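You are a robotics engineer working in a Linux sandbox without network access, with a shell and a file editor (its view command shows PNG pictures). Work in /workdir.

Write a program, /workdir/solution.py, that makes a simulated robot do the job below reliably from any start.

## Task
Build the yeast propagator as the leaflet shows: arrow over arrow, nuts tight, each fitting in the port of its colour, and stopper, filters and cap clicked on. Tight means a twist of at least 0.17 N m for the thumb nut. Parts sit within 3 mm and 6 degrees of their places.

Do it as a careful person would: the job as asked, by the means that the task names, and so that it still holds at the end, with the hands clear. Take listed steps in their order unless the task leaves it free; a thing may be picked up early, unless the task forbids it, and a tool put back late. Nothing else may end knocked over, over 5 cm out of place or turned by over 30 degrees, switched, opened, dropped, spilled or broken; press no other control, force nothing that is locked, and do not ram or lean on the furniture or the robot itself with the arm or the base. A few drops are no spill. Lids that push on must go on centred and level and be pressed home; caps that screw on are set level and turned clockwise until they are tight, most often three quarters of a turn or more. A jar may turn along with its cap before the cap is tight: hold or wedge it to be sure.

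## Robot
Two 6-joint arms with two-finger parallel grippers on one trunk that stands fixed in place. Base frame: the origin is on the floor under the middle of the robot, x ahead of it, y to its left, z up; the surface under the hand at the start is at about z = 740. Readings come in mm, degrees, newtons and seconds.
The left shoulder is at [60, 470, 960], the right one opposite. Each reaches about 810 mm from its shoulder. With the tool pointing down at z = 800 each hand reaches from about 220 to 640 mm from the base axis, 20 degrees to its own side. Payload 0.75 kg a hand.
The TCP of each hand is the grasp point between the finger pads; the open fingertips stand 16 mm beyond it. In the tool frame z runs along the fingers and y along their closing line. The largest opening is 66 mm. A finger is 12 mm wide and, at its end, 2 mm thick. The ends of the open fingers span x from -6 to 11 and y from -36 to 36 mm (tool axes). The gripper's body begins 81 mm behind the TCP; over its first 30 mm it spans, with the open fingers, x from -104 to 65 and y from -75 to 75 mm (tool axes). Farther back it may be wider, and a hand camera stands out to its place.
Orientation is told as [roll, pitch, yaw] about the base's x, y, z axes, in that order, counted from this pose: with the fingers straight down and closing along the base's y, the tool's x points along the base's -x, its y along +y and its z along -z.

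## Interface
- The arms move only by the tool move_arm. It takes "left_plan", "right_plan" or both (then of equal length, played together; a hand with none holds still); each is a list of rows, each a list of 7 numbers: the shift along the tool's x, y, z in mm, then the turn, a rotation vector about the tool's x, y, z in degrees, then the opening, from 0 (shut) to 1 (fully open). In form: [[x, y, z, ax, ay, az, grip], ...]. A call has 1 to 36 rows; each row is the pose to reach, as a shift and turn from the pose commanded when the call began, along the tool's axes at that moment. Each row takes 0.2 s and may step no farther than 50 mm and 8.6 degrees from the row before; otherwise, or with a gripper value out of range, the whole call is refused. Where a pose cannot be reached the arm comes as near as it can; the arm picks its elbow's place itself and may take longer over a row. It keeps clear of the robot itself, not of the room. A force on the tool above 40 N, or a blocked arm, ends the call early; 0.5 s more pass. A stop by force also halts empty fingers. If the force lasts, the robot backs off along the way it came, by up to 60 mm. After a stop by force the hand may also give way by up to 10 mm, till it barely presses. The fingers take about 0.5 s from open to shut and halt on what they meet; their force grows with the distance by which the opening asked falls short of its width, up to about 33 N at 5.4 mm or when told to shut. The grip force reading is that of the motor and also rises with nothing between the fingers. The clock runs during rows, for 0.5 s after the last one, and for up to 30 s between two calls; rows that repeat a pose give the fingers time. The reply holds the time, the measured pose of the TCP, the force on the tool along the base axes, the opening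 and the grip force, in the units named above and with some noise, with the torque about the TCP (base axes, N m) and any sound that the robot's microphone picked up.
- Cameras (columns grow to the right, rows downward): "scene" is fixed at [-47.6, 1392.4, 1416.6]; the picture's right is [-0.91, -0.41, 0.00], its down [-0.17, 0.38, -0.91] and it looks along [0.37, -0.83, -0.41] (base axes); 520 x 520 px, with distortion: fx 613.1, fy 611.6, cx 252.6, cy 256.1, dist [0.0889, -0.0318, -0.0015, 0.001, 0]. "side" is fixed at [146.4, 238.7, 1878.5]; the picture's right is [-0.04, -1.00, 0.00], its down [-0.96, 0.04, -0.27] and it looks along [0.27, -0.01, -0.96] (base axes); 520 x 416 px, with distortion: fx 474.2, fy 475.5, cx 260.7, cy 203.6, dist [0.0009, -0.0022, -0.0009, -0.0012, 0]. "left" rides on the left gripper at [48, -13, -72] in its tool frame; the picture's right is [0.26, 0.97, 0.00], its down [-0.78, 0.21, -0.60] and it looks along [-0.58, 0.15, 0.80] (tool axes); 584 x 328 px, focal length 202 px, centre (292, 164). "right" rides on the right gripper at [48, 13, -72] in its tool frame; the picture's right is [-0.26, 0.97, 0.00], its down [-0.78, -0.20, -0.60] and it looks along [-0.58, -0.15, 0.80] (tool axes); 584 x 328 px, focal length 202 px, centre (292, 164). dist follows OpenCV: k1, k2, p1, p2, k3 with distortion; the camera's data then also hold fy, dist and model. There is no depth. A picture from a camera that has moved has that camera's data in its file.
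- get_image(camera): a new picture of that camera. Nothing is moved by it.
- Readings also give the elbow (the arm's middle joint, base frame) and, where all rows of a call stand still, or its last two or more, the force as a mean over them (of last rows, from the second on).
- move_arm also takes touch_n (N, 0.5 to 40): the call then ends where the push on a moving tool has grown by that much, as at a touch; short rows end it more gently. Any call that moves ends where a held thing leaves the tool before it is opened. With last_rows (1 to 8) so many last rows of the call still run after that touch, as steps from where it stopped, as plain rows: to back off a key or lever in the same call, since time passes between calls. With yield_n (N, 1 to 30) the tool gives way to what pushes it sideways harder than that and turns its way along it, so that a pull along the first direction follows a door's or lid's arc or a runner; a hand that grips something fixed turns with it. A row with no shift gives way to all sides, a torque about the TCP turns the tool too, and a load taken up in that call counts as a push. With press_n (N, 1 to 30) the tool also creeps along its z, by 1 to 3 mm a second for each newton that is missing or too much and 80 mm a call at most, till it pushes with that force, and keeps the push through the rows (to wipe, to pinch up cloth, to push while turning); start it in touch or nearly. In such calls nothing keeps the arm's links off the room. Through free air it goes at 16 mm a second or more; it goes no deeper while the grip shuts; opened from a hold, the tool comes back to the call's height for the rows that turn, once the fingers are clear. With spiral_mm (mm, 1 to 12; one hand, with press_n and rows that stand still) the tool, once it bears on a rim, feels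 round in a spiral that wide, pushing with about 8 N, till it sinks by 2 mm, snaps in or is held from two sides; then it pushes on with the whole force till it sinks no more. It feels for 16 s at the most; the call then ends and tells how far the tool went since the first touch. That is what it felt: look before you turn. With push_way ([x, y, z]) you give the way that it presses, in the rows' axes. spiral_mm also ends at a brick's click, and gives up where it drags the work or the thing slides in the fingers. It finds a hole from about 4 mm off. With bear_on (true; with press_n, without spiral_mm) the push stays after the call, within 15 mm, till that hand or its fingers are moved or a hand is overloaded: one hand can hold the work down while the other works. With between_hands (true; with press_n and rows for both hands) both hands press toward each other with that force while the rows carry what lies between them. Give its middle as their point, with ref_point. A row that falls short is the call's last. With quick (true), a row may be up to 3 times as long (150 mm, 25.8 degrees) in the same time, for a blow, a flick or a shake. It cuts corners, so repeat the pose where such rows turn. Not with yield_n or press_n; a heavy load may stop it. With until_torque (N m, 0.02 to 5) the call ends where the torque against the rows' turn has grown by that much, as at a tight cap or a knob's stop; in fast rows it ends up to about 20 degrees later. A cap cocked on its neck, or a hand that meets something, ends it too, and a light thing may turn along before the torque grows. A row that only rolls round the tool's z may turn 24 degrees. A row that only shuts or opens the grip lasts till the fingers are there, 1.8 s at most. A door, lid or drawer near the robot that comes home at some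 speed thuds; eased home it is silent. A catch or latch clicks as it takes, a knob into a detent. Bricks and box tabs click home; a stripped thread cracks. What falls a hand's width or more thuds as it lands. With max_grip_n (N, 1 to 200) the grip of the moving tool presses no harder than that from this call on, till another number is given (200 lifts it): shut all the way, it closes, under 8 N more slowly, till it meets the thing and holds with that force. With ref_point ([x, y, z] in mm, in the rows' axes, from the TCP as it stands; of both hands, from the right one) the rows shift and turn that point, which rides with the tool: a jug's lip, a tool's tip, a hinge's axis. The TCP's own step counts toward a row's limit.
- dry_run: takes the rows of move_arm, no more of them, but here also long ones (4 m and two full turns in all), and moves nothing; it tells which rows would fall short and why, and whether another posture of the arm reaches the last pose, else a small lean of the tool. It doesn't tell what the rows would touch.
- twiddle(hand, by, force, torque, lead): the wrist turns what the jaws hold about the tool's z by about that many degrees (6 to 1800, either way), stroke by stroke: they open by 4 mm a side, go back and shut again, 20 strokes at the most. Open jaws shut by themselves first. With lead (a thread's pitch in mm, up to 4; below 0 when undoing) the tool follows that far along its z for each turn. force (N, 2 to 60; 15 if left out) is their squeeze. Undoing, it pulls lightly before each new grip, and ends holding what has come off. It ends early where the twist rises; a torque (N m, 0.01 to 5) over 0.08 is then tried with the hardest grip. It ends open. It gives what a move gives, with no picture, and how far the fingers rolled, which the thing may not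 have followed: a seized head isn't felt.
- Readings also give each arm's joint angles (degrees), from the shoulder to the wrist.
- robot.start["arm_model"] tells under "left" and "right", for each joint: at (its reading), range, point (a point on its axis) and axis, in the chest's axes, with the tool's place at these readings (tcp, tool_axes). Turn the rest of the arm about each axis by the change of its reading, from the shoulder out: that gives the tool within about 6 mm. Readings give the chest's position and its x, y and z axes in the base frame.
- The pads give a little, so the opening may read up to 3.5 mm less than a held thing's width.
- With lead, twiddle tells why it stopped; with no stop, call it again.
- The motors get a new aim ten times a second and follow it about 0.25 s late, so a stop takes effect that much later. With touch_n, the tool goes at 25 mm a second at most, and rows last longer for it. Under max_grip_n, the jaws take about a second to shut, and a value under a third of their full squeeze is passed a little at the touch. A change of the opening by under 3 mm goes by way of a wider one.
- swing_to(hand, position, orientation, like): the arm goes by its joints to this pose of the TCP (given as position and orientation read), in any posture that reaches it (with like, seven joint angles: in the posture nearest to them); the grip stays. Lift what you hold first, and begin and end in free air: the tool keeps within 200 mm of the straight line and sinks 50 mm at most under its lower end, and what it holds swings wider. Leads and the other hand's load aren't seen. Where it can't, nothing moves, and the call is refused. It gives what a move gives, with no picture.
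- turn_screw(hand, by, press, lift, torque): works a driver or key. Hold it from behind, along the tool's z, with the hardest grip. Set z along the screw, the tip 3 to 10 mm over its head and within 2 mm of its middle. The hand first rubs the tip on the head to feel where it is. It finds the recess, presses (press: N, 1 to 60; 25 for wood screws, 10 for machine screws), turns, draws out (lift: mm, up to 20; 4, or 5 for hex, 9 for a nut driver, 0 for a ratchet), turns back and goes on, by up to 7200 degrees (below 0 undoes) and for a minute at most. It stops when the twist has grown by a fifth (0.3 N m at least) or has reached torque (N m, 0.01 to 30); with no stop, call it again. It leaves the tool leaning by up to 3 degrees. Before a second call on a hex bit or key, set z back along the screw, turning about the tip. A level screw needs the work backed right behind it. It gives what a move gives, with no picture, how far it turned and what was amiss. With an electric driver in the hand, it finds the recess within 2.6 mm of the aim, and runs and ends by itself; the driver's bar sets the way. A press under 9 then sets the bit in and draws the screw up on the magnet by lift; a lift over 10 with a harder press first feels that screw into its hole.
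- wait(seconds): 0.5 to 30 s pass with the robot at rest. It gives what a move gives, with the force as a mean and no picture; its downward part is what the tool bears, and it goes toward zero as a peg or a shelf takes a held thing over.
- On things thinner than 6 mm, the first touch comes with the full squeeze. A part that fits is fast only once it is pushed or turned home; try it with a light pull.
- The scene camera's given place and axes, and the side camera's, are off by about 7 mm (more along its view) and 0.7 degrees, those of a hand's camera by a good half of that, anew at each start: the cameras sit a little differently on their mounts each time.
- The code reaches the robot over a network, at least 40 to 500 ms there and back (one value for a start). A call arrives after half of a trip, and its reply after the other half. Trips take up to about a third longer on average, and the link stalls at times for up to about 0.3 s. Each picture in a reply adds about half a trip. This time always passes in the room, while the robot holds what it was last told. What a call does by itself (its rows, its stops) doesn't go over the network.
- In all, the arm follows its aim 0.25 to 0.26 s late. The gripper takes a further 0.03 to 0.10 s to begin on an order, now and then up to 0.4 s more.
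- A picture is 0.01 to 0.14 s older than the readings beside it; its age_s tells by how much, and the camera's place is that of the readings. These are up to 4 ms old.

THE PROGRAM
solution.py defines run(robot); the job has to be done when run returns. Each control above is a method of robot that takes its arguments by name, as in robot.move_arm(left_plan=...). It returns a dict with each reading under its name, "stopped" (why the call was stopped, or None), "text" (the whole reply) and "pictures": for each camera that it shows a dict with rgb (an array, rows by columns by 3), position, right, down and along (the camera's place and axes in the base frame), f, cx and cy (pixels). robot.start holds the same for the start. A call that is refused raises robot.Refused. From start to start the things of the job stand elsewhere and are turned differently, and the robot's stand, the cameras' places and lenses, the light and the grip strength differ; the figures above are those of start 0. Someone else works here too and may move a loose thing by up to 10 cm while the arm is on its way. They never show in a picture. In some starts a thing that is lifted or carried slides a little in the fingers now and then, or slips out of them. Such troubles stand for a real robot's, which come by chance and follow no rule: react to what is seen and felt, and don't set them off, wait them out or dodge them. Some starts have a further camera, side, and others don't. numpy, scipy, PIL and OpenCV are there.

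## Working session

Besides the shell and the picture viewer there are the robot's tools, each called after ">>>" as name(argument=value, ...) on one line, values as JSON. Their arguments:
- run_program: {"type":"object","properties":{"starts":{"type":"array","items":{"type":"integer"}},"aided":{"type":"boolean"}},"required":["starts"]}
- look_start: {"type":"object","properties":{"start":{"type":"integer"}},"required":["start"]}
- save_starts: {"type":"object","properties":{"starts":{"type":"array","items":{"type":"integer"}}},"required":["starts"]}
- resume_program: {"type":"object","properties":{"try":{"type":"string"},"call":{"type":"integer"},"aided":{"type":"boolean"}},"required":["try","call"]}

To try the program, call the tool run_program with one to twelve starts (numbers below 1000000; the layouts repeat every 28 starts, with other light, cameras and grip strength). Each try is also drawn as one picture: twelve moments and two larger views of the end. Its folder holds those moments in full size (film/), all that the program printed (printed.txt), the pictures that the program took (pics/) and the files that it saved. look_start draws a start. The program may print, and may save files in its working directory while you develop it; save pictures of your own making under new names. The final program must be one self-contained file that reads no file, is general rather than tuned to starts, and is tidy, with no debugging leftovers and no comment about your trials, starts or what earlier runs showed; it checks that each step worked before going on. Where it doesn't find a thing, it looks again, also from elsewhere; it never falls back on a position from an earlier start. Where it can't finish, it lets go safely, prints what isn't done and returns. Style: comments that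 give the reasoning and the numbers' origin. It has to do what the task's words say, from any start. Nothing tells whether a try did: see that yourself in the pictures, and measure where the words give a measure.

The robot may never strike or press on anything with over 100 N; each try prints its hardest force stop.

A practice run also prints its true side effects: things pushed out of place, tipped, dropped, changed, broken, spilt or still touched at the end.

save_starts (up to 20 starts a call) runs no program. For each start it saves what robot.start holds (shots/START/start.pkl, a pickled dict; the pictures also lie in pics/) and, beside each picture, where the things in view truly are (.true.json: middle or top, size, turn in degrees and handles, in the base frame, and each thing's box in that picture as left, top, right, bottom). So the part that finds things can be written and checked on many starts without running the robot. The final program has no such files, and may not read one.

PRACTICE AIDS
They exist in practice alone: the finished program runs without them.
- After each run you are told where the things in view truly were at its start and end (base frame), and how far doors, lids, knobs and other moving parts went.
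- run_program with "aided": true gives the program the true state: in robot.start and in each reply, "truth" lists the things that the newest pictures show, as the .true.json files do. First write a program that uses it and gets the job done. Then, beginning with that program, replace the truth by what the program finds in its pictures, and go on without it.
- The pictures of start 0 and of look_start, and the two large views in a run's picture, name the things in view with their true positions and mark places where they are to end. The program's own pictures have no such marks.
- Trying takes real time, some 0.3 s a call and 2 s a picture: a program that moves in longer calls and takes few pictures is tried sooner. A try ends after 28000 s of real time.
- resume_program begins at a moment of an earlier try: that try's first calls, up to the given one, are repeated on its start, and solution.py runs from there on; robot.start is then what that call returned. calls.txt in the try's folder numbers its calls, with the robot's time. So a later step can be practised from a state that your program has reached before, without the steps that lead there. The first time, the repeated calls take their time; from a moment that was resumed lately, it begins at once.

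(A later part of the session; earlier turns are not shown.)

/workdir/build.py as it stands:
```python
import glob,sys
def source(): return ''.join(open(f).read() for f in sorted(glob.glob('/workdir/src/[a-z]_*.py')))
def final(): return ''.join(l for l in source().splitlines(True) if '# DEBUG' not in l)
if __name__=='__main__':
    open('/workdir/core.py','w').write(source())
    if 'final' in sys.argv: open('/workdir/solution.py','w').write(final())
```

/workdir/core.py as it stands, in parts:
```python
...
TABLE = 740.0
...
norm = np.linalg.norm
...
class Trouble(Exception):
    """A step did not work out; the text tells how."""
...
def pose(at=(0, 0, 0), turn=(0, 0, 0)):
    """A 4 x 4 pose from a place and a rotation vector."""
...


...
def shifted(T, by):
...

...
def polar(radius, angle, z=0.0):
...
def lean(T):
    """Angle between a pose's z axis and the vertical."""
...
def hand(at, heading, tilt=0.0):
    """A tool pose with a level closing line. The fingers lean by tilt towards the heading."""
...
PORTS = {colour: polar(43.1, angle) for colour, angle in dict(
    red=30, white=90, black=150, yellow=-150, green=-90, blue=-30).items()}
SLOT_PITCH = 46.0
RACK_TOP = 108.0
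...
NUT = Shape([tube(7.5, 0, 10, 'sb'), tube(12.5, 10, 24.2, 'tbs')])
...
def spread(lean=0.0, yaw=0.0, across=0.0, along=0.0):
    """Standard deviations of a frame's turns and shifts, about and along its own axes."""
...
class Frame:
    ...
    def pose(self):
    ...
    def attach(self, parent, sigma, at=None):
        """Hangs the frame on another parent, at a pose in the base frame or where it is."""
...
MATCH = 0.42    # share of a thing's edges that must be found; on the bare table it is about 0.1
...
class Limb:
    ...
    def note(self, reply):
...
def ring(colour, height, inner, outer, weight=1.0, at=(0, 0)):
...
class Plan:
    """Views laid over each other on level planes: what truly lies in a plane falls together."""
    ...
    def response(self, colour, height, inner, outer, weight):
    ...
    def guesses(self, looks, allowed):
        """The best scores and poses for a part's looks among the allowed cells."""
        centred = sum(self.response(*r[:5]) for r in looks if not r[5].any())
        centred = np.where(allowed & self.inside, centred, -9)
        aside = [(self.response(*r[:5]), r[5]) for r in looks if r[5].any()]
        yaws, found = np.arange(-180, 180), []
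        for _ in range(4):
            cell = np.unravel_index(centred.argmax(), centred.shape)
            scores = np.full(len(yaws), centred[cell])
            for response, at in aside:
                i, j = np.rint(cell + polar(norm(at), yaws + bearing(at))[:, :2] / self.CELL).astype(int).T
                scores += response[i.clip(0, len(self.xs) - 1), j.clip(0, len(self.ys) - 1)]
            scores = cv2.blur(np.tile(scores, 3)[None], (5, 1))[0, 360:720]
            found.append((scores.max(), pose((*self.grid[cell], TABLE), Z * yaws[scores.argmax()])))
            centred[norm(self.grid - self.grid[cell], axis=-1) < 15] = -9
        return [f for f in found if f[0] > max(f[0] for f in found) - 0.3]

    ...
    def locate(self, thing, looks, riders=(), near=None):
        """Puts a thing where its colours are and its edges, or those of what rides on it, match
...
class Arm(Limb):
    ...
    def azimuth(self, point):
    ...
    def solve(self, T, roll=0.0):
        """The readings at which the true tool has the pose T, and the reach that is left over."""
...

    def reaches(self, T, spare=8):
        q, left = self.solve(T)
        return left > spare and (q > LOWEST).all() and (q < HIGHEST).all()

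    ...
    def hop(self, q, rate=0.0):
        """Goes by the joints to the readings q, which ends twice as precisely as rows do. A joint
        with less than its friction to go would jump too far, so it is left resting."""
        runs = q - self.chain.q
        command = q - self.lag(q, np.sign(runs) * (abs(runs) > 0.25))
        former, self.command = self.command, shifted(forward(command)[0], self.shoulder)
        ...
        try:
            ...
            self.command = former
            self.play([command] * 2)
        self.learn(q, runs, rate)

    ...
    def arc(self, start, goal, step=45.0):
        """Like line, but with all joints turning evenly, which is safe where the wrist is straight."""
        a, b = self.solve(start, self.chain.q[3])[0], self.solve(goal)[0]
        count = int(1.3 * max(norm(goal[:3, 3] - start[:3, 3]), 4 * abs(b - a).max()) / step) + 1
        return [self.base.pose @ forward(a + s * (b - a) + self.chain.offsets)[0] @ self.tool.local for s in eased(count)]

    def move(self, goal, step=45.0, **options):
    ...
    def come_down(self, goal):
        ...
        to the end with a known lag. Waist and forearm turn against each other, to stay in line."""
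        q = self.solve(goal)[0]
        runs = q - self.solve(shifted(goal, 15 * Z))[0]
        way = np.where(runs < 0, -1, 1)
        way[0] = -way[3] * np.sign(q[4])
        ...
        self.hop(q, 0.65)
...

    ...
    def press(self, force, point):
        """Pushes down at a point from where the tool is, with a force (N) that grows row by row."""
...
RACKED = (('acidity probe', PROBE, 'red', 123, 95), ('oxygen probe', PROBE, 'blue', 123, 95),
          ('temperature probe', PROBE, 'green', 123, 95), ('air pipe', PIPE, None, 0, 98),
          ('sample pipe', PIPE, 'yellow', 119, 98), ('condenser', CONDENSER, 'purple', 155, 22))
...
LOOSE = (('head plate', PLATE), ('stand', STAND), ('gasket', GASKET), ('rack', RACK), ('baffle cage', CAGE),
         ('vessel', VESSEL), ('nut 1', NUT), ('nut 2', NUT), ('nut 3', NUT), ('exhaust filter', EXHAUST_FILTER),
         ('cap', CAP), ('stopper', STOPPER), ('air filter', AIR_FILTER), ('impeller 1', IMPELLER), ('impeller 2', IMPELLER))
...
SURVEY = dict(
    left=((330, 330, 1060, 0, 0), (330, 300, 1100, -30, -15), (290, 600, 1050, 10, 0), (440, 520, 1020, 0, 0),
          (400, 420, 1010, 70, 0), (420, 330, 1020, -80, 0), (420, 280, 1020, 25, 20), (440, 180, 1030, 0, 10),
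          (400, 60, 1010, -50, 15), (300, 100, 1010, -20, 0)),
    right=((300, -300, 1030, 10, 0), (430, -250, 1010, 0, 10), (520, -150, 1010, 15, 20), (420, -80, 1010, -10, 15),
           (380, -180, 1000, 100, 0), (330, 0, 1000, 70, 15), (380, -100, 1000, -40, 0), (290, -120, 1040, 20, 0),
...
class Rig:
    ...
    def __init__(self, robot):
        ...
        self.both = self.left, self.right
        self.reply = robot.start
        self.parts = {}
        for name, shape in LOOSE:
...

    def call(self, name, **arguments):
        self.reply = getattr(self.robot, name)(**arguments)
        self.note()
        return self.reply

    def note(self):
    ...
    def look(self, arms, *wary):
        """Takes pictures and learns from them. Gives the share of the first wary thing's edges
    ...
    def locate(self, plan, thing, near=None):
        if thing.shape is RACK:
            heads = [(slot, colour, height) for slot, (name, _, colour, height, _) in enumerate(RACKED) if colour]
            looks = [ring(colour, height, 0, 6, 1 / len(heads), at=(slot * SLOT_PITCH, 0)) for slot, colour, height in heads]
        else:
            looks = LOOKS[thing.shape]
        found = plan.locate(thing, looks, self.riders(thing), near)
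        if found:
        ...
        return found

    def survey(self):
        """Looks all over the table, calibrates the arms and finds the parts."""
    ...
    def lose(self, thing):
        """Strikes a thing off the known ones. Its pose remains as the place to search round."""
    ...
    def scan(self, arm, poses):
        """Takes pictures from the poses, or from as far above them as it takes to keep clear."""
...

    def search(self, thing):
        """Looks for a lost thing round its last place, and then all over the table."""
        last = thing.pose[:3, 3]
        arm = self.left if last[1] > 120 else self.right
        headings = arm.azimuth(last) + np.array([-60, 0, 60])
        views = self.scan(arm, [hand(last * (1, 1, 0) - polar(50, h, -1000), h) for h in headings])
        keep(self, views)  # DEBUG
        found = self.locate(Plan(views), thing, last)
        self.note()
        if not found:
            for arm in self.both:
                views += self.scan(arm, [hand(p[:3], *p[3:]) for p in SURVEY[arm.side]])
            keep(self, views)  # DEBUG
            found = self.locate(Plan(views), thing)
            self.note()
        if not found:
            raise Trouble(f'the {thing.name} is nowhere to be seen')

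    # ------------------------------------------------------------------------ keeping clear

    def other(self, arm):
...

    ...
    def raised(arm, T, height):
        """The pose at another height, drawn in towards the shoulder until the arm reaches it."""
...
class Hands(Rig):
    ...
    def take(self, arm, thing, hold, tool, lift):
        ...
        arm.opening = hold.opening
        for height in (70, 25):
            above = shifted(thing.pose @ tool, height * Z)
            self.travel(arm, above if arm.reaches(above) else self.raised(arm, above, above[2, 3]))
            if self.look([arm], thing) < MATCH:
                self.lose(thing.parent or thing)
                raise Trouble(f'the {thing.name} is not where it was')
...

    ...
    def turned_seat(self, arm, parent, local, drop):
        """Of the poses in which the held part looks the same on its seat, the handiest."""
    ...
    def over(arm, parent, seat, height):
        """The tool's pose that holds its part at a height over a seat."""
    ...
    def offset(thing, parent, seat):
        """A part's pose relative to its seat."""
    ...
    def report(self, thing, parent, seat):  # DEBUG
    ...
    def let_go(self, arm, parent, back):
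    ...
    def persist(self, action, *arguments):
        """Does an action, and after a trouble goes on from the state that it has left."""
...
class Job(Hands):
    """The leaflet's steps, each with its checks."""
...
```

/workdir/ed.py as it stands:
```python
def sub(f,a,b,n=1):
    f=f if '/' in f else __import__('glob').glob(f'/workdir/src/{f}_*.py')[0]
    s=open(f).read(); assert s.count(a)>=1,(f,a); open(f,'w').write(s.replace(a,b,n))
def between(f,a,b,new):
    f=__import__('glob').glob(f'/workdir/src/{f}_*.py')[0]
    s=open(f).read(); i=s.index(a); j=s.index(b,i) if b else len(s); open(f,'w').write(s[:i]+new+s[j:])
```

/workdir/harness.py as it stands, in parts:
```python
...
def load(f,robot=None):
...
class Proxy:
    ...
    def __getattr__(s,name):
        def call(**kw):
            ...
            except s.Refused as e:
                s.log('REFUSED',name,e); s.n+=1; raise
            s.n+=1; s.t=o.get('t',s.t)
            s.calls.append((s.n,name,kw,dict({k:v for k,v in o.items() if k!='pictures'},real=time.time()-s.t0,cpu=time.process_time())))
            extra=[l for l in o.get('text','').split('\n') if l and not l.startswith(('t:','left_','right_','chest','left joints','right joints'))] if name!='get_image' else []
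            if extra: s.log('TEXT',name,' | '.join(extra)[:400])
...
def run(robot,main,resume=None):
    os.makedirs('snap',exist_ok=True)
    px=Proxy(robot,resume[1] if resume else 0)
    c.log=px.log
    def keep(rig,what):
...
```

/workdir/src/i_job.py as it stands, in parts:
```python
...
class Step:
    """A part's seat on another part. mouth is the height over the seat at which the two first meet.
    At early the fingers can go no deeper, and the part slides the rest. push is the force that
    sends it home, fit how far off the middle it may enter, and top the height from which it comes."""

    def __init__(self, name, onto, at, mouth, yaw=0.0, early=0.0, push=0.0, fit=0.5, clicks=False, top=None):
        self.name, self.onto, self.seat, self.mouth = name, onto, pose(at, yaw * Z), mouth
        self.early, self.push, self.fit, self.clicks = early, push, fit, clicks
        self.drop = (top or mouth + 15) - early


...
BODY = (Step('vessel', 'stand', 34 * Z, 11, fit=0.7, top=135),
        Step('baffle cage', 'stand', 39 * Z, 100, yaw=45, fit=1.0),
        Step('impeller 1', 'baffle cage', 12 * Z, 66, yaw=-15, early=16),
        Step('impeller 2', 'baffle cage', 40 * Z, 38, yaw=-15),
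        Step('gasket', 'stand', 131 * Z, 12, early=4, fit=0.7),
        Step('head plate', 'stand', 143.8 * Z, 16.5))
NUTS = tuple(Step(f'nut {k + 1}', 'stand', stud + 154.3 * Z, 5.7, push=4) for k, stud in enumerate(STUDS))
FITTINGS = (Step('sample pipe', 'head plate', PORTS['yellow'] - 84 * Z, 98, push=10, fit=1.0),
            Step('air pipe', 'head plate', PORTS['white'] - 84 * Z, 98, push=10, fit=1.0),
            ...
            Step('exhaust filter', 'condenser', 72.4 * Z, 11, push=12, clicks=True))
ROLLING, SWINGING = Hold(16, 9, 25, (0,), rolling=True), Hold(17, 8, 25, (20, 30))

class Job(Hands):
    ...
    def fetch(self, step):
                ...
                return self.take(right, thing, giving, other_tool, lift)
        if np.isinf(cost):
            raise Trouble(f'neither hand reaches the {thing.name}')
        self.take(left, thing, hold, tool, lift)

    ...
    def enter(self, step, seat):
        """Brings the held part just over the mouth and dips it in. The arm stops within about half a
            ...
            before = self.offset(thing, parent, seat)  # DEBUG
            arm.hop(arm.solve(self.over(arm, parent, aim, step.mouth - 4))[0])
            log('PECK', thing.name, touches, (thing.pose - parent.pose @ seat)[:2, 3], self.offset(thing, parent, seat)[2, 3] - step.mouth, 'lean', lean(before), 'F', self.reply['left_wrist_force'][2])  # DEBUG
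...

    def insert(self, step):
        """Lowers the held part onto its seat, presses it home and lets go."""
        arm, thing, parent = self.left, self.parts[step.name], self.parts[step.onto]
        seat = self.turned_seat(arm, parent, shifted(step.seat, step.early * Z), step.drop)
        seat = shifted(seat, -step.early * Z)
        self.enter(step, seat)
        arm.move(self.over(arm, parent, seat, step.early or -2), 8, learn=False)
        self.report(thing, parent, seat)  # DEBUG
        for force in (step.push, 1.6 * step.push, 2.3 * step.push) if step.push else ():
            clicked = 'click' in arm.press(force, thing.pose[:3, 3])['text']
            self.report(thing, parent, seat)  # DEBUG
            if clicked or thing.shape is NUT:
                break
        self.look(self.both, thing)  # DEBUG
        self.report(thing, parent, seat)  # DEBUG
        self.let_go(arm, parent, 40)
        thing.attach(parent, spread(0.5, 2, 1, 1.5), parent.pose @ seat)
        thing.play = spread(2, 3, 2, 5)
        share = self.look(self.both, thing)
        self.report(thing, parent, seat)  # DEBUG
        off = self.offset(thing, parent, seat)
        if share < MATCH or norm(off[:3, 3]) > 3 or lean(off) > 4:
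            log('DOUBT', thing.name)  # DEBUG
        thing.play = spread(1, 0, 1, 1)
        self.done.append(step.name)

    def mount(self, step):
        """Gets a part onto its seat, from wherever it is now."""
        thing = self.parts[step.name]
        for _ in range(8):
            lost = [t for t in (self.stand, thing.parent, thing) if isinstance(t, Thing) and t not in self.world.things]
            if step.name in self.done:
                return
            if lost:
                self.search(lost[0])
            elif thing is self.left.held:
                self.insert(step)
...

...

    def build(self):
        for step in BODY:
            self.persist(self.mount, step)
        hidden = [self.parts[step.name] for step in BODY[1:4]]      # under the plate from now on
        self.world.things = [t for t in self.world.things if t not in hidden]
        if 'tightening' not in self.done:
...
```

```bash
cd /workdir && python - <<'E'
from ed import *
sub('f','''    def reaches(self, T, spare=8):''','''    def nearby(self, T):
        """The readings for a pose in the wrist's present posture."""
        return self.solve(T, self.chain.q[3])[0]

    def reaches(self, T, spare=8):''')
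sub('f','''        a, b = self.solve(start, self.chain.q[3])[0], self.solve(goal)[0]
''','''        a = self.nearby(start)
        b = self.solve(goal, 0.3 * a[3])[0]     # the wrist flips only if that unwinds the forearm a good deal
''')
sub('f','''        q = self.solve(goal)[0]
        runs = q - self.solve(shifted(goal, 15 * Z))[0]
''','''        q = self.nearby(goal)
        runs = q - self.solve(shifted(goal, 15 * Z), q[3])[0]
''')
sub('f','''            self.play([command] * 2)
''','''            self.play([command] * 2)
''')
sub('i','arm.hop(arm.solve(self.over(arm, parent, aim, step.mouth - 4))[0])','arm.hop(arm.nearby(self.over(arm, parent, aim, step.mouth - 4)))')
sub('h','''        for height in (70, 25):
            above = shifted(thing.pose @ tool, height * Z)
''','''        for back in (45, 0):
            above = shifted(thing.pose @ tool @ pose(-back * Z), 25 * Z)
''')
sub('g','''        self.reply = getattr(self.robot, name)(**arguments)
''','''        self.reply = getattr(self.robot, name)(**arguments)
        self.clicks += 'click' in self.reply['text']
''')
sub('g','''        self.reply = robot.start
''','''        self.reply, self.clicks = robot.start, 0
''')
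# rack from the heads that are left
sub('g','''            heads = [(slot, colour, height) for slot, (name, _, colour, height, _) in enumerate(RACKED) if colour]
            looks = [ring(colour, height, 0, 6, 1 / len(heads), at=(slot * SLOT_PITCH, 0)) for slot, colour, height in heads]
''','''            heads = [(slot, colour, height) for slot, (name, _, colour, height, _) in enumerate(RACKED)
                     if colour and self.parts[name].parent is thing]
            looks = [ring(colour, height, 0, 6, 1 / len(heads), at=(slot * SLOT_PITCH, 0)) for slot, colour, height in heads]
            looks += [ring('grey', RACK_TOP, 0, 10, 0.02, at=((slot + 0.5) * SLOT_PITCH, 0)) for slot in range(5)]
''')
sub('e','''        centred = sum(self.response(*r[:5]) for r in looks if not r[5].any())
        centred = np.where(allowed & self.inside, centred, -9)
        aside = [(self.response(*r[:5]), r[5]) for r in looks if r[5].any()]
''','''        anchor = looks[0][5]
        centred = sum(self.response(*r[:5]) for r in looks if (r[5] == anchor).all())
        centred = np.where(allowed & self.inside, centred, -9)
        aside = [(self.response(*r[:5]), r[5] - anchor) for r in looks if (r[5] != anchor).any()]
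''')
sub('e','''pose((*self.grid[cell], TABLE), Z * yaws[scores.argmax()])))''','''pose((*self.grid[cell], TABLE), Z * yaws[scores.argmax()]) @ pose((*-anchor, 0))))''')
between('g','    def search(self, thing):','    # ------------------------------------------------------------------------ keeping clear','''    def search(self, thing):
        """Looks for a lost thing round its last place, if it had one, and then all over the table."""
        last, views = thing.pose[:3, 3], []
        if last.any():
            arm = self.left if last[1] > 120 else self.right
            headings = arm.azimuth(last) + np.array([-60, 0, 60])
            views = self.scan(arm, [hand(last * (1, 1, 0) - polar(50, h, -1000), h) for h in headings])
            keep(self, views)  # DEBUG
        found = views and self.locate(Plan(views), thing, last)
        self.note()
        if not found:
            for arm in self.both:
                views += self.scan(arm, [hand(p[:3], *p[3:]) for p in SURVEY[arm.side]])
            keep(self, views)  # DEBUG
            found = self.locate(Plan(views), thing)
            self.note()
        if not found:
            raise Trouble(f'the {thing.name} is nowhere to be seen')

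''')
between('i','    def insert(self, step):','    def mount(self, step):','''    def insert(self, step):
        """Lowers the held part onto its seat, presses it home and lets go."""
        arm, thing, parent = self.left, self.parts[step.name], self.parts[step.onto]
        seat = self.turned_seat(arm, parent, shifted(step.seat, step.early * Z), step.drop)
        seat, clicks = shifted(seat, -step.early * Z), self.clicks
        self.enter(step, seat)
        arm.move(self.over(arm, parent, seat, step.early or -2), 8, learn=False)
        self.report(thing, parent, seat)  # DEBUG
        for force in step.pushes:
            home = self.clicks > clicks if step.clicks else self.offset(thing, parent, seat)[2, 3] < 0.5
            if home and thing.shape is not NUT:
                break
            arm.press(force, thing.pose[:3, 3])
            self.report(thing, parent, seat)  # DEBUG
        self.let_go(arm, parent, 40)
        self.check_seat(thing, parent, seat)
        if step.clicks and self.clicks == clicks:
            raise Trouble(f'the {thing.name} has not clicked')
        self.done.append(step.name)

    def check_seat(self, thing, parent, seat):
        """Looks whether a part that has been let go sits in its place, from farther off if need be."""
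        for play in (spread(2, 3, 2, 5), spread(6, 8, 3, 15), spread(6, 8, 3, 15)):
            thing.attach(parent, spread(0.5, 2, 1, 1.5), parent.pose @ seat)
            thing.play = play
            share = self.look(self.both, thing)
            self.report(thing, parent, seat)  # DEBUG
            off, thing.play = self.offset(thing, parent, seat), spread(1, 0, 1, 1)
            if share > MATCH and norm(off[:3, 3]) < 3 and lean(off) < 4:
                return
            self.left.move(self.raised(self.left, self.left.pose, self.left.pose[2, 3] + 20))
        if share < MATCH:
            self.lose(thing)
        raise Trouble(f'the {thing.name} does not sit in its place')

''')
sub('i','''At early the fingers can go no deeper, and the part slides the rest. push is the force that
    sends it home, fit how far off the middle it may enter, and top the height from which it comes."""''','''At early the fingers can go no deeper, and the part slides the rest. pushes are the forces tried
    to send it home, fit is how far off the middle it may enter, top the height from which it comes."""''')
sub('i','early=0.0, push=0.0,','early=0.0, pushes=(),')
sub('i','self.early, self.push, self.fit, self.clicks = early, push, fit, clicks','self.early, self.pushes, self.fit, self.clicks = early, pushes, fit, clicks')
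sub('i','5.7, push=4)','5.7, pushes=(4,))')
between('i',"FITTINGS = (","ROLLING, SWINGING",'''SLIDES, CLICKS = dict(pushes=(5, 10), fit=0.7), dict(pushes=(8, 14, 20, 28), clicks=True)
FITTINGS = (Step('sample pipe', 'head plate', PORTS['yellow'] - 84.5 * Z, 98, **SLIDES),
            Step('air pipe', 'head plate', PORTS['white'] - 84.5 * Z, 98, **SLIDES),
            Step('stopper', 'head plate', PORTS['black'] + 3 * Z, 11, **CLICKS),
            Step('temperature probe', 'head plate', PORTS['green'] - 81.5 * Z, 95, **SLIDES),
            Step('oxygen probe', 'head plate', PORTS['blue'] - 81.5 * Z, 95, **SLIDES),
            Step('acidity probe', 'head plate', PORTS['red'] - 81.5 * Z, 95, **SLIDES),
            Step('condenser', 'head plate', 6 * Z, 22, **SLIDES),
            Step('cap', 'sample pipe', 120 * Z, 11, **CLICKS),
            Step('air filter', 'air pipe', 120 * Z, 11, **CLICKS),
            Step('exhaust filter', 'condenser', 72.4 * Z, 11, **CLICKS))
''')
sub('i','''        if np.isinf(cost):
            raise Trouble(f'neither hand reaches the {thing.name}')''','''        if cost > 30:       # the gripper would stand some millimetres inside another thing
            raise Trouble(f'neither hand gets at the {thing.name}')''')
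sub('i','''    def build(self):
        for step in BODY:''','''    def build(self):
        for name, _ in LOOSE:
            if name not in self.done and self.parts[name] not in self.world.things:
                self.persist(self.search, self.parts[name])
        for step in BODY:''')
E
grep -n "self.parts\[step.name\] for step in BODY" -A2 src/i_job.py; cat tune.py | head -40; cat solution.py
```

```text
257:        hidden = [self.parts[step.name] for step in BODY[1:4]]      # under the plate from now on
258-        self.world.things = [t for t in self.world.things if t not in hidden]
259-        if 'tightening' not in self.done:
import harness, core as c, numpy as np, glob, copy
from core import *
def load(run,n):
    rig,(vs,wary)=harness.load(glob.glob(f'runs/{run}*/snap/{n:04d}.pkl')[0])
    for v in vs: v.__dict__.pop('image',None)
    return rig,vs,wary
class Case:
    def __init__(s,run,n,name,free):
        s.rig,s.vs,w=load(run,n); s.t=s.rig.parts[name]; s.n=n
        for t in sorted(s.rig.world.things,key=lambda t:-t.shape.size):
            if t is not s.t:
                for v in s.vs:
                    if v.nearness(t): v.fit(t)
        s.t.doubt(np.array(free,float)); s.state=s.rig.world.state()
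    def score(s,shape):
        s.rig.world.restore(s.state); s.t.shape=shape; out=[]
        for v in s.vs:
            f=v.match(s.t)
            if f is not None: s.rig.world.absorb(*f[1:])
        for v in s.vs:
            if v.match(s.t) is not None:
                _,px,miss,sure,_,_=v.last; out.append((np.mean(sure*np.exp(-(miss/.6)**2)),min(len(px),60)))
        return out
def total(cases,shape):
    o=np.array([x for k in cases for x in k.score(shape)]); return (o[:,0]*o[:,1]).sum()/o[:,1].sum()
def tune(cases,make,p,steps,rounds=2):
    p=dict(p); best=total(cases,make(**p)); print('start',round(best,3))
    for r in range(rounds):
        for k,st in steps.items():
            res=[(total(cases,make(**{**p,k:p[k]+d*st/(1+r)})),p[k]+d*st/(1+r)) for d in (-3,-2,-1,0,1,2,3)]
            best,p[k]=max(res); print(k,[(round(v,2),round(float(s),3)) for s,v in res],flush=True)
    return p
import sys; sys.path.insert(0,'/workdir')
import harness, exp4
def run(robot): harness.run(robot,exp4.main,('032_start8',938))
```

```bash
cd /workdir && python - <<'E'
from ed import *
sub('h',"self.lose(thing.parent or thing)","self.lose(thing.parent if thing.parent is self.parts['rack'] else thing)")
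E
cat > exp4.py <<'E'
import core as c
def main(robot,job):
    if job is None:
        job=c.Job(robot); job.survey(); c.keep(job,'survey')
    else:
        job.reply=robot.start
        if not hasattr(job,'clicks'): job.clicks=0
    job.build()
E
python build.py && cat > solution.py <<'E'
import sys; sys.path.insert(0,'/workdir')
import harness, exp4
def run(robot): harness.run(robot,exp4.main,('033_start8',999))
E
python -c "import core"
```

```text
(no output)
```

>>> resume_program(try="033_start8", call=999)

```text
start 8: the program ran to its end; ended at 1573 s after 3 calls; force stops 1, the hardest at 44 N; side effects: none; picture: runs/034_start8/film.png
truly, at the start (base frame, mm): propagator stand middle [522.0, 145.0, 821.0], turned -92.0 degrees; culture vessel middle [370.0, 364.0, 792.0], turned -90.0 degrees; baffle cage middle [335.0, -11.0, 782.0], turned -93.0 degrees; impeller middle [316.0, -123.0, 754.0], turned -90.0 degrees; impeller middle [295.0, -259.0, 754.0], turned -87.0 degrees; vessel gasket middle [354.0, 573.0, 746.0], turned -105.0 degrees; head plate middle [559.0, 429.0, 754.0], turned -92.0 degrees; acidity probe middle [648.0, -17.0, 820.0], turned -93.0 degrees; oxygen probe middle [646.0, -63.0, 820.0], turned -93.0 degrees; temperature probe middle [643.0, -109.0, 820.0], turned -93.0 degrees; air pipe middle [641.0, -155.0, 815.0], turned -93.0 degrees; sample pipe middle [639.0, -201.0, 815.0], turned -93.0 degrees; exhaust condenser middle [636.0, -247.0, 867.0], turned -93.0 degrees; thumb nut middle [402.0, -111.0, 752.0], turned -4.0 degrees; thumb nut middle [401.0, -212.0, 752.0], turned -27.0 degrees; thumb nut middle [385.0, -272.0, 752.0], turned 18.0 degrees
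truly, at the end (base frame, mm): propagator stand middle [523.0, 146.0, 821.0], turned -93.0 degrees; culture vessel middle [523.0, 145.0, 826.0], turned -91.0 degrees; baffle cage middle [524.0, 144.0, 821.0], turned -93.0 degrees; impeller middle [524.0, 145.0, 805.0], turned -33.0 degrees; impeller middle [524.0, 144.0, 833.0], turned -33.0 degrees; vessel gasket middle [524.0, 146.0, 877.0], turned -167.0 degrees; head plate middle [523.0, 145.0, 897.0], turned -93.0 degrees; acidity probe middle [648.0, -14.0, 820.0], turned -102.0 degrees; oxygen probe middle [644.0, -60.0, 820.0], turned -101.0 degrees; temperature probe middle [643.0, -105.0, 820.0], turned -66.0 degrees; air pipe middle [640.0, -153.0, 815.0], turned -36.0 degrees; sample pipe middle [485.0, 126.0, 864.0], turned 53.0 degrees; exhaust condenser middle [636.0, -244.0, 867.0], turned -76.0 degrees; thumb nut middle [472.0, 81.0, 901.0], turned -34.0 degrees; thumb nut middle [606.0, 142.0, 901.0], turned 14.0 degrees; thumb nut middle [479.0, 217.0, 901.0], turned 45.0 degrees
the right arm fell short of its goal; trying again
self.side} arm fell short of its goal')
core.Trouble: the left arm fell short of its goal
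```

```bash
cd /workdir; cut -c1-330 runs/034_start8/log.txt | head -20; tail -5 runs/034_start8/calls.txt | cut -c1-200; grep -n "^ *\(99[6-9]\|100[0-2]\)" runs/033_start8/calls.txt | cut -c1-200; python - <<'E'
import pickle,glob,numpy as np
np.set_printoptions(precision=1,suppress=True,linewidth=200)
for r in '033','034':
  cs=pickle.load(open(glob.glob(f'runs/{r}*/calls.pkl')[0],'rb'))
  for n,name,kw,o in cs:
    if 996<=n<=1002:
        print(r,n,name,list(kw),o.get('t'),o.get('right_position'),o.get('left_position'))
E
```

```text
 999 travel right 0 20 50
1000 TEXT move_arm stops so far: 1, the hardest at 44 N
1000 TROUBLE Trouble('the right arm fell short of its goal')
1001 TEXT wait stops so far: 1, the hardest at 44 N
1002 TEXT move_arm left hand out of reach, approached as far as the arm can: row 5 (row 5: joint 5 at its end (1 is at the shoulder); short by 23.0 mm and 3.0 degrees) | stops so far: 1, the hardest at 44 N
1002 Traceback (most recent call last):
  File "/workdir/core.py", line 1505, in persist
    return action(*arguments)
  File "/workdir/core.py", line 1680, in mount
    self.fetch(step)
    ~~~~~~~~~~^^^^^^
  File "/workdir/core.py", line 1588, in fetch
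    self.park(right)
    ~~~~~~~~~^^^^^^^
  File "/workdir/core.py", line 1310, in park
    self.travel(arm, PARKED[arm.side])
    ~~~~~~~~~~~^^^^^^^^^^^^^^^^^^^^^^^
  File "/workdir/core.py", line 1304, in travel
    arm.follow(arm.line(start, up) + arm.arc(up, over) + [over] + arm.line(over, goal), rest=2)
    ~~~~~~~~~~^^^^^^^^^^^^^^^^^^^^^^^^^^^^^^^^^^^^^^^^^^^^^^^^^^^^^^^^^^^^^^^^^^^^^^^^^^^^^^^^^
998 1564.0 s get_image
999 1566.1 s swing_to
1000 1570.4 s move_arm
1001 1571.6 s wait
1002 1573.2 s move_arm
996:996 1562.9 s get_image
997:997 1565.2 s move_arm
998:998 1565.3 s get_image
999:999 1567.5 s swing_to
1000:1000 1568.6 s wait
1001:1001 1569.9 s move_arm
1002:1002 1571.8 s move_arm
033 996 move_arm ['left_plan'] 1545.5 [431.4, 15.4, 949.3] [471.4, 127.4, 927.8]
033 997 move_arm ['left_plan'] 1547.4 [431.4, 15.4, 949.2] [472.5, 128.0, 967.8]
033 998 get_image ['camera'] None None None
033 999 get_image ['camera'] None None None
033 1000 move_arm ['right_plan'] 1552.3 [281.0, -336.2, 1078.2] [472.8, 127.6, 969.9]
033 1001 move_arm ['left_plan'] 1557.0 [280.4, -336.4, 1077.9] [296.0, 521.1, 1080.9]
033 1002 move_arm ['right_plan'] 1562.8 [642.1, -170.2, 928.6] [295.0, 521.0, 1080.9]
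034 1000 move_arm ['right_plan'] 1570.4 [279.5, -202.4, 969.1] [294.6, 521.5, 1081.1]
034 1001 wait ['seconds'] 1571.6 [279.4, -202.5, 969.1] [294.6, 521.5, 1081.1]
034 1002 move_arm ['left_plan'] 1573.2 [279.2, -202.7, 969.1] [142.4, 566.6, 1195.1]
```

```bash
cd /workdir && sed -i "s/s.log('REFUSED',name,e); s.n+=1; raise/s.log('REFUSED',name,e); raise/; s/px=Proxy(robot,resume\[1\] if resume else 0)/px=Proxy(robot,resume[-1] if resume else 0)/; s/if l and not l.startswith(('t:',/if l and not l.startswith(('stops so far','t:',/" harness.py && sed -i "s/('033_start8',999)/('033_start8',999,992)/" solution.py && sed -n 990,993p runs/033_start8/calls.txt
```

```text
990 1547.4 s move_arm
991 1547.5 s get_image
992 1547.8 s get_image
993 1552.3 s move_arm
```

>>> resume_program(try="033_start8", call=992)

```text
start 8: the program ran to its end; ended at 1943 s after 264 calls; force stops 0; side effects: none; picture: runs/035_start8/film.png
truly, at the start (base frame, mm): propagator stand middle [522.0, 145.0, 821.0], turned -92.0 degrees; culture vessel middle [370.0, 364.0, 792.0], turned -90.0 degrees; baffle cage middle [335.0, -11.0, 782.0], turned -93.0 degrees; impeller middle [316.0, -123.0, 754.0], turned -90.0 degrees; impeller middle [295.0, -259.0, 754.0], turned -87.0 degrees; vessel gasket middle [354.0, 573.0, 746.0], turned -105.0 degrees; head plate middle [559.0, 429.0, 754.0], turned -92.0 degrees; acidity probe middle [648.0, -17.0, 820.0], turned -93.0 degrees; oxygen probe middle [646.0, -63.0, 820.0], turned -93.0 degrees; temperature probe middle [643.0, -109.0, 820.0], turned -93.0 degrees; air pipe middle [641.0, -155.0, 815.0], turned -93.0 degrees; sample pipe middle [639.0, -201.0, 815.0], turned -93.0 degrees; exhaust condenser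 middle [636.0, -247.0, 867.0], turned -93.0 degrees; thumb nut middle [402.0, -111.0, 752.0], turned -4.0 degrees; thumb nut middle [401.0, -212.0, 752.0], turned -27.0 degrees; thumb nut middle [385.0, -272.0, 752.0], turned 18.0 degrees
truly, at the end (base frame, mm): propagator stand middle [523.0, 146.0, 821.0], turned -93.0 degrees; culture vessel middle [523.0, 145.0, 826.0], turned -91.0 degrees; baffle cage middle [524.0, 144.0, 821.0], turned -93.0 degrees; impeller middle [524.0, 145.0, 805.0], turned -33.0 degrees; impeller middle [524.0, 144.0, 833.0], turned -33.0 degrees; head plate middle [523.0, 145.0, 897.0], turned -93.0 degrees; acidity probe middle [648.0, -17.0, 820.0], turned -93.0 degrees; oxygen probe middle [646.0, -63.0, 820.0], turned -93.0 degrees; temperature probe middle [643.0, -109.0, 820.0], turned -93.0 degrees; air pipe middle [526.0, 188.0, 864.0], turned 65.0 degrees; sample pipe middle [485.0, 126.0, 864.0], turned 53.0 degrees; exhaust condenser middle [636.0, -247.0, 867.0], turned -93.0 degrees; thumb nut middle [472.0, 81.0, 901.0], turned -34.0 degrees; thumb nut middle [606.0, 142.0, 901.0], turned 14.0 degrees; thumb nut middle [479.0, 217.0, 901.0], turned 45.0 degrees; air filter middle [525.0, 2.0, 756.0], turned -64.0 degrees
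the stopper has not clicked; trying again
the stopper has not clicked; trying again
the stopper has not clicked; trying again
the stopper has not clicked; trying again
se Trouble(f'the {thing.name} has not clicked')
core.Trouble: the stopper has not clicked
```

```bash
cd /workdir; ./lg 035 992 1100 | grep -v "^ *[0-9]* [lr] off" | grep -v "REFUSED\|travel" | cut -c1-150
```

```text
 993 choose left air pipe [inf inf inf inf]
 994 choose right air pipe [6.0 6.22]
 996 look r air pipe:0.68
 998 look r air pipe:0.72
1000 down right off [-2.05 2.39 -.18] [.25 .18 .28] F [-5.9 -4.3 3.1]
1002 down right off [-.98 1.08 -.15] [.16 .23 .09] F [-6.4 -4.2 4.0]
1004 down right off [.07 -.24 -.61] [-.04 -.13 -.19] F [-7.5 -4.8 3.4]
1005 closed right air pipe 16.5 21.6 at [-.38 .45 -.73]
1007 look r air pipe:0.94
1007 CHECKPOINT air pipe t 1574.9 real 21
1009 look r air pipe:0.91
1012 look lr air pipe:0.93
1015 look lr air pipe:0.9 vessel:0.4
1017 down left off [1.25 .16 -.2] [.04 .09 -.11] F [.3 -.1 3.1]
1019 down left off [-.92 .65 -.08] [.09 -.09 .21] F [.6 -.4 2.7]
1021 down left off [1.18 .3 -.03] [-.24 -.17 .06] F [.5 -.9 2.8]
1023 look lr air pipe:0.91
1024 closed left air pipe 6.7 21.9 at [-.12 .25 .71]
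1028 look lr air pipe:0.91
1028 CHECKPOINT air pipe t 1603.1 real 49
1028 seat air pipe .05
1029 watch 160
1032 look lr stand:0.63 air pipe:0.9 head plate:0.91
1034 down left off [-.44 .11 .28] [-.18 .12 -.05] F [1.1 -.7 1.0]
1036 look lr air pipe:0.86 stand:0.63 head plate:0.91
1038 down left off [-.5 -1.05 .42] [.37 .06 .13] F [1.0 .4 1.1]
1039 PECK air pipe 0 [-.59 .72] -4.52 lean .38 F 1.6
1040 OFFSET air pipe [.52 -1.49 -.44] [-.38 -.12 -.15] w 6.7
1044 look lr air pipe:0.74
1044 OFFSET air pipe [-.06 .01 .35] [-. -.01 -.01] w 16.7
1044 CHECKPOINT air pipe t 1626.5 real 73
1045 choose left stopper [inf inf inf inf inf]
1046 choose right stopper [.18]
1048 moved stopper .44 .96 [-1.88 4.08 .] [-. -. -.]
1048 look r stopper:0.96
1050 look r stopper:0.97
1052 down right off [1.32 -.57 .91] [-.37 -.19 -.1] F [2.1 -.2 2.5]
1054 down right off [.19 -.75 .03] [-.03 -. -.11] F [2.1 .1 .7]
1055 closed right stopper 16.7 21.9 at [-1.08 1.24 -.39]
1057 look r stopper:0.92
1057 CHECKPOINT stopper t 1649.5 real 87
1057 seat stopper .11
1059 look r stopper:0.97
1061 down right off [1.74 -.49 -.06] [.04 -.27 .36] F [.6 1.6 1.5]
1065 look r stopper:0.98
1065 CHECKPOINT stopper t 1660.9 real 96
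1066 choose left stopper [6.12 9.13 11.0 12.41 14.28]
1068 look l stopper:0.98
1070 look l stand:0.38 stopper:0.9
1072 down left off [1.37 .17 .43] [.02 .05 .14] F [1.0 -.6 2.1]
1074 down left off [.16 .27 -.15] [.21 .15 .04] F [-.4 1.0 1.3]
1075 closed left stopper 16.3 21.4 at [-.04 -.33 -.65]
1077 look l stopper:0.88
1077 CHECKPOINT stopper t 1682.5 real 111
1077 seat stopper 8.44
1078 watch 160
1081 look lr head plate:0.91 stand:0.62 stopper:0.93
1083 down left off [.58 .69 .13] [-.02 .08 .19] F [.6 .2 1.7]
1085 look lr head plate:0.9 stand:0.63 stopper:0.87
1087 down left off [.16 .1 .22] [-.18 -.03 -.41] F [-.4 -.2 .7]
1088 PECK stopper 0 [.31 .27] -3.96 lean .18 F 2.5
1089 TEXT move_arm heard: snap
1089 OFFSET stopper [.04 .14 .44] [-.1 .01 .06] w 16.8
1090 press 8 dq [-.04 .02 -.01 .11 .01 -.27] F [-3.2 2.4 13.3] at [489.75 172.35 916.44]
1090 OFFSET stopper [-.02 .14 .33] [-.09 .12 .27] w 16.8
1091 press 14 dq [.08 .02 -.01 -.2 -.02 -.08] F [.1 1.1 19.0] at [489.85 172.33 916.26]
1091 OFFSET stopper [.07 .22 .15] [-.13 -.07 .46] w 16.8
1092 press 20 dq [-.02 -.12 .29 .11 -.27 .05] F [.1 .1 23.2] at [489.75 172.64 915.83]
1092 OFFSET stopper [-.22 .06 -.29] [-.01 .01 .37] w 16.8
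1093 press 28 dq [-.05 .17 .1 .1 -.15 -.08] F [-1.7 1.6 30.1] at [489.65 172.53 913.83]
1093 OFFSET stopper [-.16 -.04 -2.28] [-.09 .13 .38] w 16.8
1097 look lr stopper:0.81
1097 OFFSET stopper [-.26 .06 .49] [-.19 .27 .02] w 26.5
1097 TROUBLE Trouble('the stopper has not clicked')
```

```bash
cd /workdir && ./lg 035 1100 1160 | grep -v "^ *[0-9]* [lr] off" | grep -v "REFUSED\|travel" | cut -c1-130 | head -50; grep heard runs/035*/log.txt
```

```text
1101 choose left stopper [11.31 14.68 17.08 18.27 19.77]
1102 choose right stopper [inf inf inf inf inf]
1104 look l stopper:0.77
1106 look l stopper:0.79
1108 down left off [.54 .9 1.73] [-.25 -.04 -.15] F [1.1 -.3 2.5]
1110 down left off [.86 -.16 -.14] [-.06 -.15 .07] F [.6 .2 2.0]
1111 closed left stopper 16.6 22.0 at [.54 .11 -.64]
1112 TEXT move_arm heard: pop
1113 look l stopper:0.97
1113 CHECKPOINT stopper t 1740.7 real 181
1113 seat stopper 7.63
1114 watch 160
1117 look lr head plate:0.89 stand:0.62 stopper:0.94
1119 down left off [.34 .7 -.42] [-.04 .06 .11] F [.6 .2 1.1]
1121 look lr head plate:0.89 stand:0.61 stopper:0.88
1123 down left off [.52 .66 .02] [-.21 .12 .03] F [.9 -.1 1.6]
1125 down left off [.25 -.08 .22] [.1 -.16 .15] F [-.1 -1.1 2.1]
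1126 PECK stopper 0 [-.42 -.7] -2.5 lean .19 F 1.4
1127 TEXT move_arm heard: snap
1127 OFFSET stopper [-.04 .34 .] [.18 -.05 .23] w 16.6
1128 press 8 dq [-.05 -.05 .12 .12 -.15 -.18] F [-3.1 2.8 13.1] at [491.01 171.51 916.02]
1128 OFFSET stopper [-. .43 -.13] [.29 .04 .34] w 16.6
1129 press 14 dq [. .03 -.01 . -.01 -.1] F [-.7 .3 21.3] at [491.11 171.51 915.82]
1129 OFFSET stopper [-.04 .52 -.33] [.29 .04 .44] w 16.6
1130 press 20 dq [-.04 -.05 .2 .11 -.24 -.08] F [1.0 -.8 23.7] at [491.11 171.53 915.3]
1130 OFFSET stopper [-.1 .57 -.86] [.4 .13 .46] w 16.6
1131 press 28 dq [.02 .03 .24 .01 -.26 -.19] F [3.3 -2.7 34.9] at [491.1 171.82 913.79]
1131 OFFSET stopper [-.36 .45 -2.36] [.4 .14 .66] w 16.6
1135 look lr stopper:0.76
1135 OFFSET stopper [.61 -.16 .99] [-.04 -.45 .01] w 26.9
1135 TROUBLE Trouble('the stopper has not clicked')
1139 choose left stopper [10.48 14.28 17.24 18.23 20.41]
1140 choose right stopper [inf inf inf inf inf]
1142 moved stopper .62 .76 [.53 1.13 -.17] [.79 .31 -.01]
1142 look l stopper:0.76
1144 look l stopper:0.76
1146 down left off [1.1 1.16 2.12] [-.46 .08 .18] F [.7 .3 2.7]
1148 down left off [.38 .5 .71] [-.02 .03 -.21] F [.9 -.8 2.1]
1149 closed left stopper 16.6 22.0 at [-.01 .37 -.38]
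1150 TEXT move_arm heard: pop
1151 look l stopper:0.87
1151 CHECKPOINT stopper t 1797.7 real 243
1151 seat stopper 6.83
1152 watch 160
1155 look lr head plate:0.89 stand:0.63 stopper:0.88
1157 down left off [.22 .42 1.29] [-.06 . .23] F [.5 -1.8 1.7]
1159 look lr head plate:0.88 stand:0.62 stopper:0.85
1089 TEXT move_arm heard: snap
1112 TEXT move_arm heard: pop
1127 TEXT move_arm heard: snap
1150 TEXT move_arm heard: pop
1171 TEXT move_arm heard: snap
1194 TEXT move_arm heard: pop
1207 TEXT move_arm heard: snap
1230 TEXT move_arm heard: pop
1243 TEXT move_arm heard: snap
```

```bash
cd /workdir && ls v | head -80 | tr '\n' ' '; ls *.py | tr '\n' ' '; cat plan.py | head -70
```

```text
a.png b.png c.png s0.png s1.png arm1.py ba1.py base.py blobs0.py build.py core.py dv.py ed.py ef.py exp1.py exp2.py exp3.py exp4.py exp5.py exp6.py exp7.py exp8.py exp9.py harness.py jd.py kin.py lay.py plan.py prof.py show.py solution.py t1.py t10.py t11.py t12.py t13.py t14.py t15.py t16.py t17.py t2.py t3.py t4.py t5.py t6.py t7.py t8.py t9.py tools.py tube.py tune.py """offline dry run of all plans on the true layouts"""
import sys,types,pickle,time,traceback,harness,lay
import core as c, numpy as np
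from core import *
np.set_printoptions(precision=0)
def build(s):
    d=pickle.load(open(f'shots/{s}/start.pkl','rb')); job=Job(types.SimpleNamespace(start=d,Refused=KeyError)); P=job.parts
    T=lay.things(s); cnt={}
    N={'propagator stand':('stand',90),'culture vessel':('vessel',0),'vessel gasket':('gasket',0),'head plate':('head plate',90),'baffle cage':('baffle cage',45),'impeller':('impeller ',0),'thumb nut':('nut ',0),'acidity probe':('rack',0)}
    for t in T:
        if t['name'] in N:
            n,o=N[t['name']]
            if n[-1]==' ': cnt[n]=cnt.get(n,0)+1; n+=str(cnt[n])
            P[n].local=pose((*t['centre'][:2],TABLE),Z*(t['yaw']+o))
    if not P['rack'].local[2,3]:
        t=[t for t in T if t['name']=='exhaust condenser'][0]; P['rack'].local=pose((*t['centre'][:2],TABLE),Z*t['yaw'])@pose(-230*X)
    job.world.things+=[t for t in P.values() if t.pose[2,3]>700]
    rng=np.random.default_rng(s)
    for t in P.values():
        if t.pose[2,3]<700:
            pts=np.vstack([carry(k.pose,k.shape.skin) for k in job.world.things])
            while True:
                p=rng.uniform((290,-280),(520,120))
                if norm(pts[:,:2]-p,axis=1).min()>50: break
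            t.local=pose((*p,TABLE)); job.world.things.append(t)
    for a in job.both: a.read(a.solve(PARKED[a.side])[0],OPEN)
    return job
def one(s):
    job=build(s); out=[]; st=dict(gap=99,spare=99,n=0)
    def follow(arm,path,**o):
        pts=job.obstacles(arm,skip=[st['thing']]); q=arm.chain.q
        for T in path:
            q,sp=arm.solve(T,q[3]); st['spare']=min(st['spare'],sp)
            if not((q>LOWEST).all() and (q<HIGHEST).all()): out.append(f'!LIMIT {arm.side} {q}')
            g=job.clearance(arm,T,arm.width,pts)
            st['gap']=min(st['gap'],g)
        arm.read(q,arm.opening or arm.width); st['n']+=len(path)+4
        return dict(text='click',left_wrist_torque=[0,0,.5])
    def grip(arm,o,**k):
        arm.opening=o; arm.width=o or {**HOLDS}[st['thing'].shape].width-1
    Arm.follow=follow; Arm.grip=grip; Arm.press=lambda a,f,p: dict(text='click')
    job.look=lambda *a:1.0; job.report=lambda *a:0; job.twist=lambda r:(1,1); job.reply={'left_grasp_force':0,'right_grasp_force':0}
    def log(*a):
        if a[0]=='choose': st['c'].append(f"{a[1][0]}{min(a[3]):.0f}/{np.argmin(a[3])}")
        if a[0]=='seat': st['c'].append(f"s{a[2]:.0f}")
        if a[0]=='stroke': st['c'].append(f"k{a[2]}")
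    c.log=log
    t0=time.time()
    for step in BODY+NUTS+FITTINGS:
        st.update(thing=job.parts[step.name],gap=99,spare=99,c=[])
        try:
            job.mount(step)
            if step in NUTS: job.park(job.right); job.run_down(st['thing'],4.8)
        except Trouble as e:
            out.append(f'!{step.name}: {e} {st["c"]}')
            for a in job.both: a.held=None; a.read(a.solve(PARKED[a.side])[0],OPEN)
            st['thing'].attach(job.parts[step.onto],spread(),job.parts[step.onto].pose@step.seat); continue
        bad=st['gap']<-.5 or st['spare']<5 or any(x[0] in 'rs' and float(x[1:].split('/')[0])>17 for x in st['c'])
        out.append(('!' if bad else '')+step.name[:3]+':'+','.join(st['c'])+(f" gap{st['gap']:.0f} sp{st['spare']:.0f}" if bad else ''))
    return f"{s} t{time.time()-t0:.0f} rows{st['n']} "+' '.join(o for o in out if VERB or o[0]=='!')
VERB='-v' in sys.argv
if __name__=='__main__':
    from multiprocessing import Pool
    S=[int(a) for a in sys.argv[1:] if a[0]!='-'] or range(28)
    for r in Pool(2).imap(one,S): print(r,flush=True)
```

```bash
cd /workdir && python - <<'E'
from ed import *
sub('g',"""        self.clicks += 'click' in self.reply['text']
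""","""        self.clicks += any(sound in self.reply['text'] for sound in ('click', 'snap'))
""")
sub('i',"""FITTINGS = (Step('sample pipe', 'head plate', PORTS['yellow'] - 84.5 * Z, 98, **SLIDES),
            Step('air pipe', 'head plate', PORTS['white'] - 84.5 * Z, 98, **SLIDES),
            Step('stopper', 'head plate', PORTS['black'] + 3 * Z, 11, **CLICKS),
""","""FITTINGS = (Step('stopper', 'head plate', PORTS['black'] + 3 * Z, 11, **CLICKS),
            Step('sample pipe', 'head plate', PORTS['yellow'] - 84.5 * Z, 98, **SLIDES),
            Step('air pipe', 'head plate', PORTS['white'] - 84.5 * Z, 98, **SLIDES),
""")
E
python build.py && sed -i "s/('033_start8',999,992)/('035_start8',1077)/" solution.py && sed -n 1076,1078p runs/035_start8/calls.txt
```

```text
1076 1682.5 s move_arm
1077 1682.6 s get_image
1078 1687.7 s move_arm
```

>>> resume_program(try="035_start8", call=1077)

```text
start 8: the program ran to its end; ended at 2209 s after 368 calls; force stops 0; side effects: none; picture: runs/036_start8/film.png
truly, at the start (base frame, mm): propagator stand middle [522.0, 145.0, 821.0], turned -92.0 degrees; culture vessel middle [370.0, 364.0, 792.0], turned -90.0 degrees; baffle cage middle [335.0, -11.0, 782.0], turned -93.0 degrees; impeller middle [316.0, -123.0, 754.0], turned -90.0 degrees; impeller middle [295.0, -259.0, 754.0], turned -87.0 degrees; vessel gasket middle [354.0, 573.0, 746.0], turned -105.0 degrees; head plate middle [559.0, 429.0, 754.0], turned -92.0 degrees; acidity probe middle [648.0, -17.0, 820.0], turned -93.0 degrees; oxygen probe middle [646.0, -63.0, 820.0], turned -93.0 degrees; temperature probe middle [643.0, -109.0, 820.0], turned -93.0 degrees; air pipe middle [641.0, -155.0, 815.0], turned -93.0 degrees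; sample pipe middle [639.0, -201.0, 815.0], turned -93.0 degrees; exhaust condenser middle [636.0, -247.0, 867.0], turned -93.0 degrees; thumb nut middle [402.0, -111.0, 752.0], turned -4.0 degrees; thumb nut middle [401.0, -212.0, 752.0], turned -27.0 degrees; thumb nut middle [385.0, -272.0, 752.0], turned 18.0 degrees
truly, at the end (base frame, mm): propagator stand middle [523.0, 146.0, 821.0], turned -93.0 degrees; culture vessel middle [523.0, 145.0, 826.0], turned -91.0 degrees; baffle cage middle [524.0, 144.0, 821.0], turned -93.0 degrees; impeller middle [524.0, 145.0, 805.0], turned -33.0 degrees; impeller middle [524.0, 144.0, 833.0], turned -33.0 degrees; head plate middle [523.0, 145.0, 897.0], turned -93.0 degrees; acidity probe middle [562.0, 165.0, 869.0], turned 25.0 degrees; oxygen probe middle [559.0, 122.0, 869.0], turned 24.0 degrees; temperature probe middle [522.0, 102.0, 869.0], turned 28.0 degrees; air pipe middle [526.0, 188.0, 864.0], turned 67.0 degrees; sample pipe middle [485.0, 126.0, 864.0], turned 53.0 degrees; exhaust condenser middle [524.0, 145.0, 930.0], turned 37.0 degrees; thumb nut middle [472.0, 81.0, 901.0], turned -34.0 degrees; thumb nut middle [606.0, 142.0, 901.0], turned 14.0 degrees; thumb nut middle [479.0, 217.0, 901.0], turned 45.0 degrees; air filter middle [526.0, 188.0, 935.0], turned -27.0 degrees
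```

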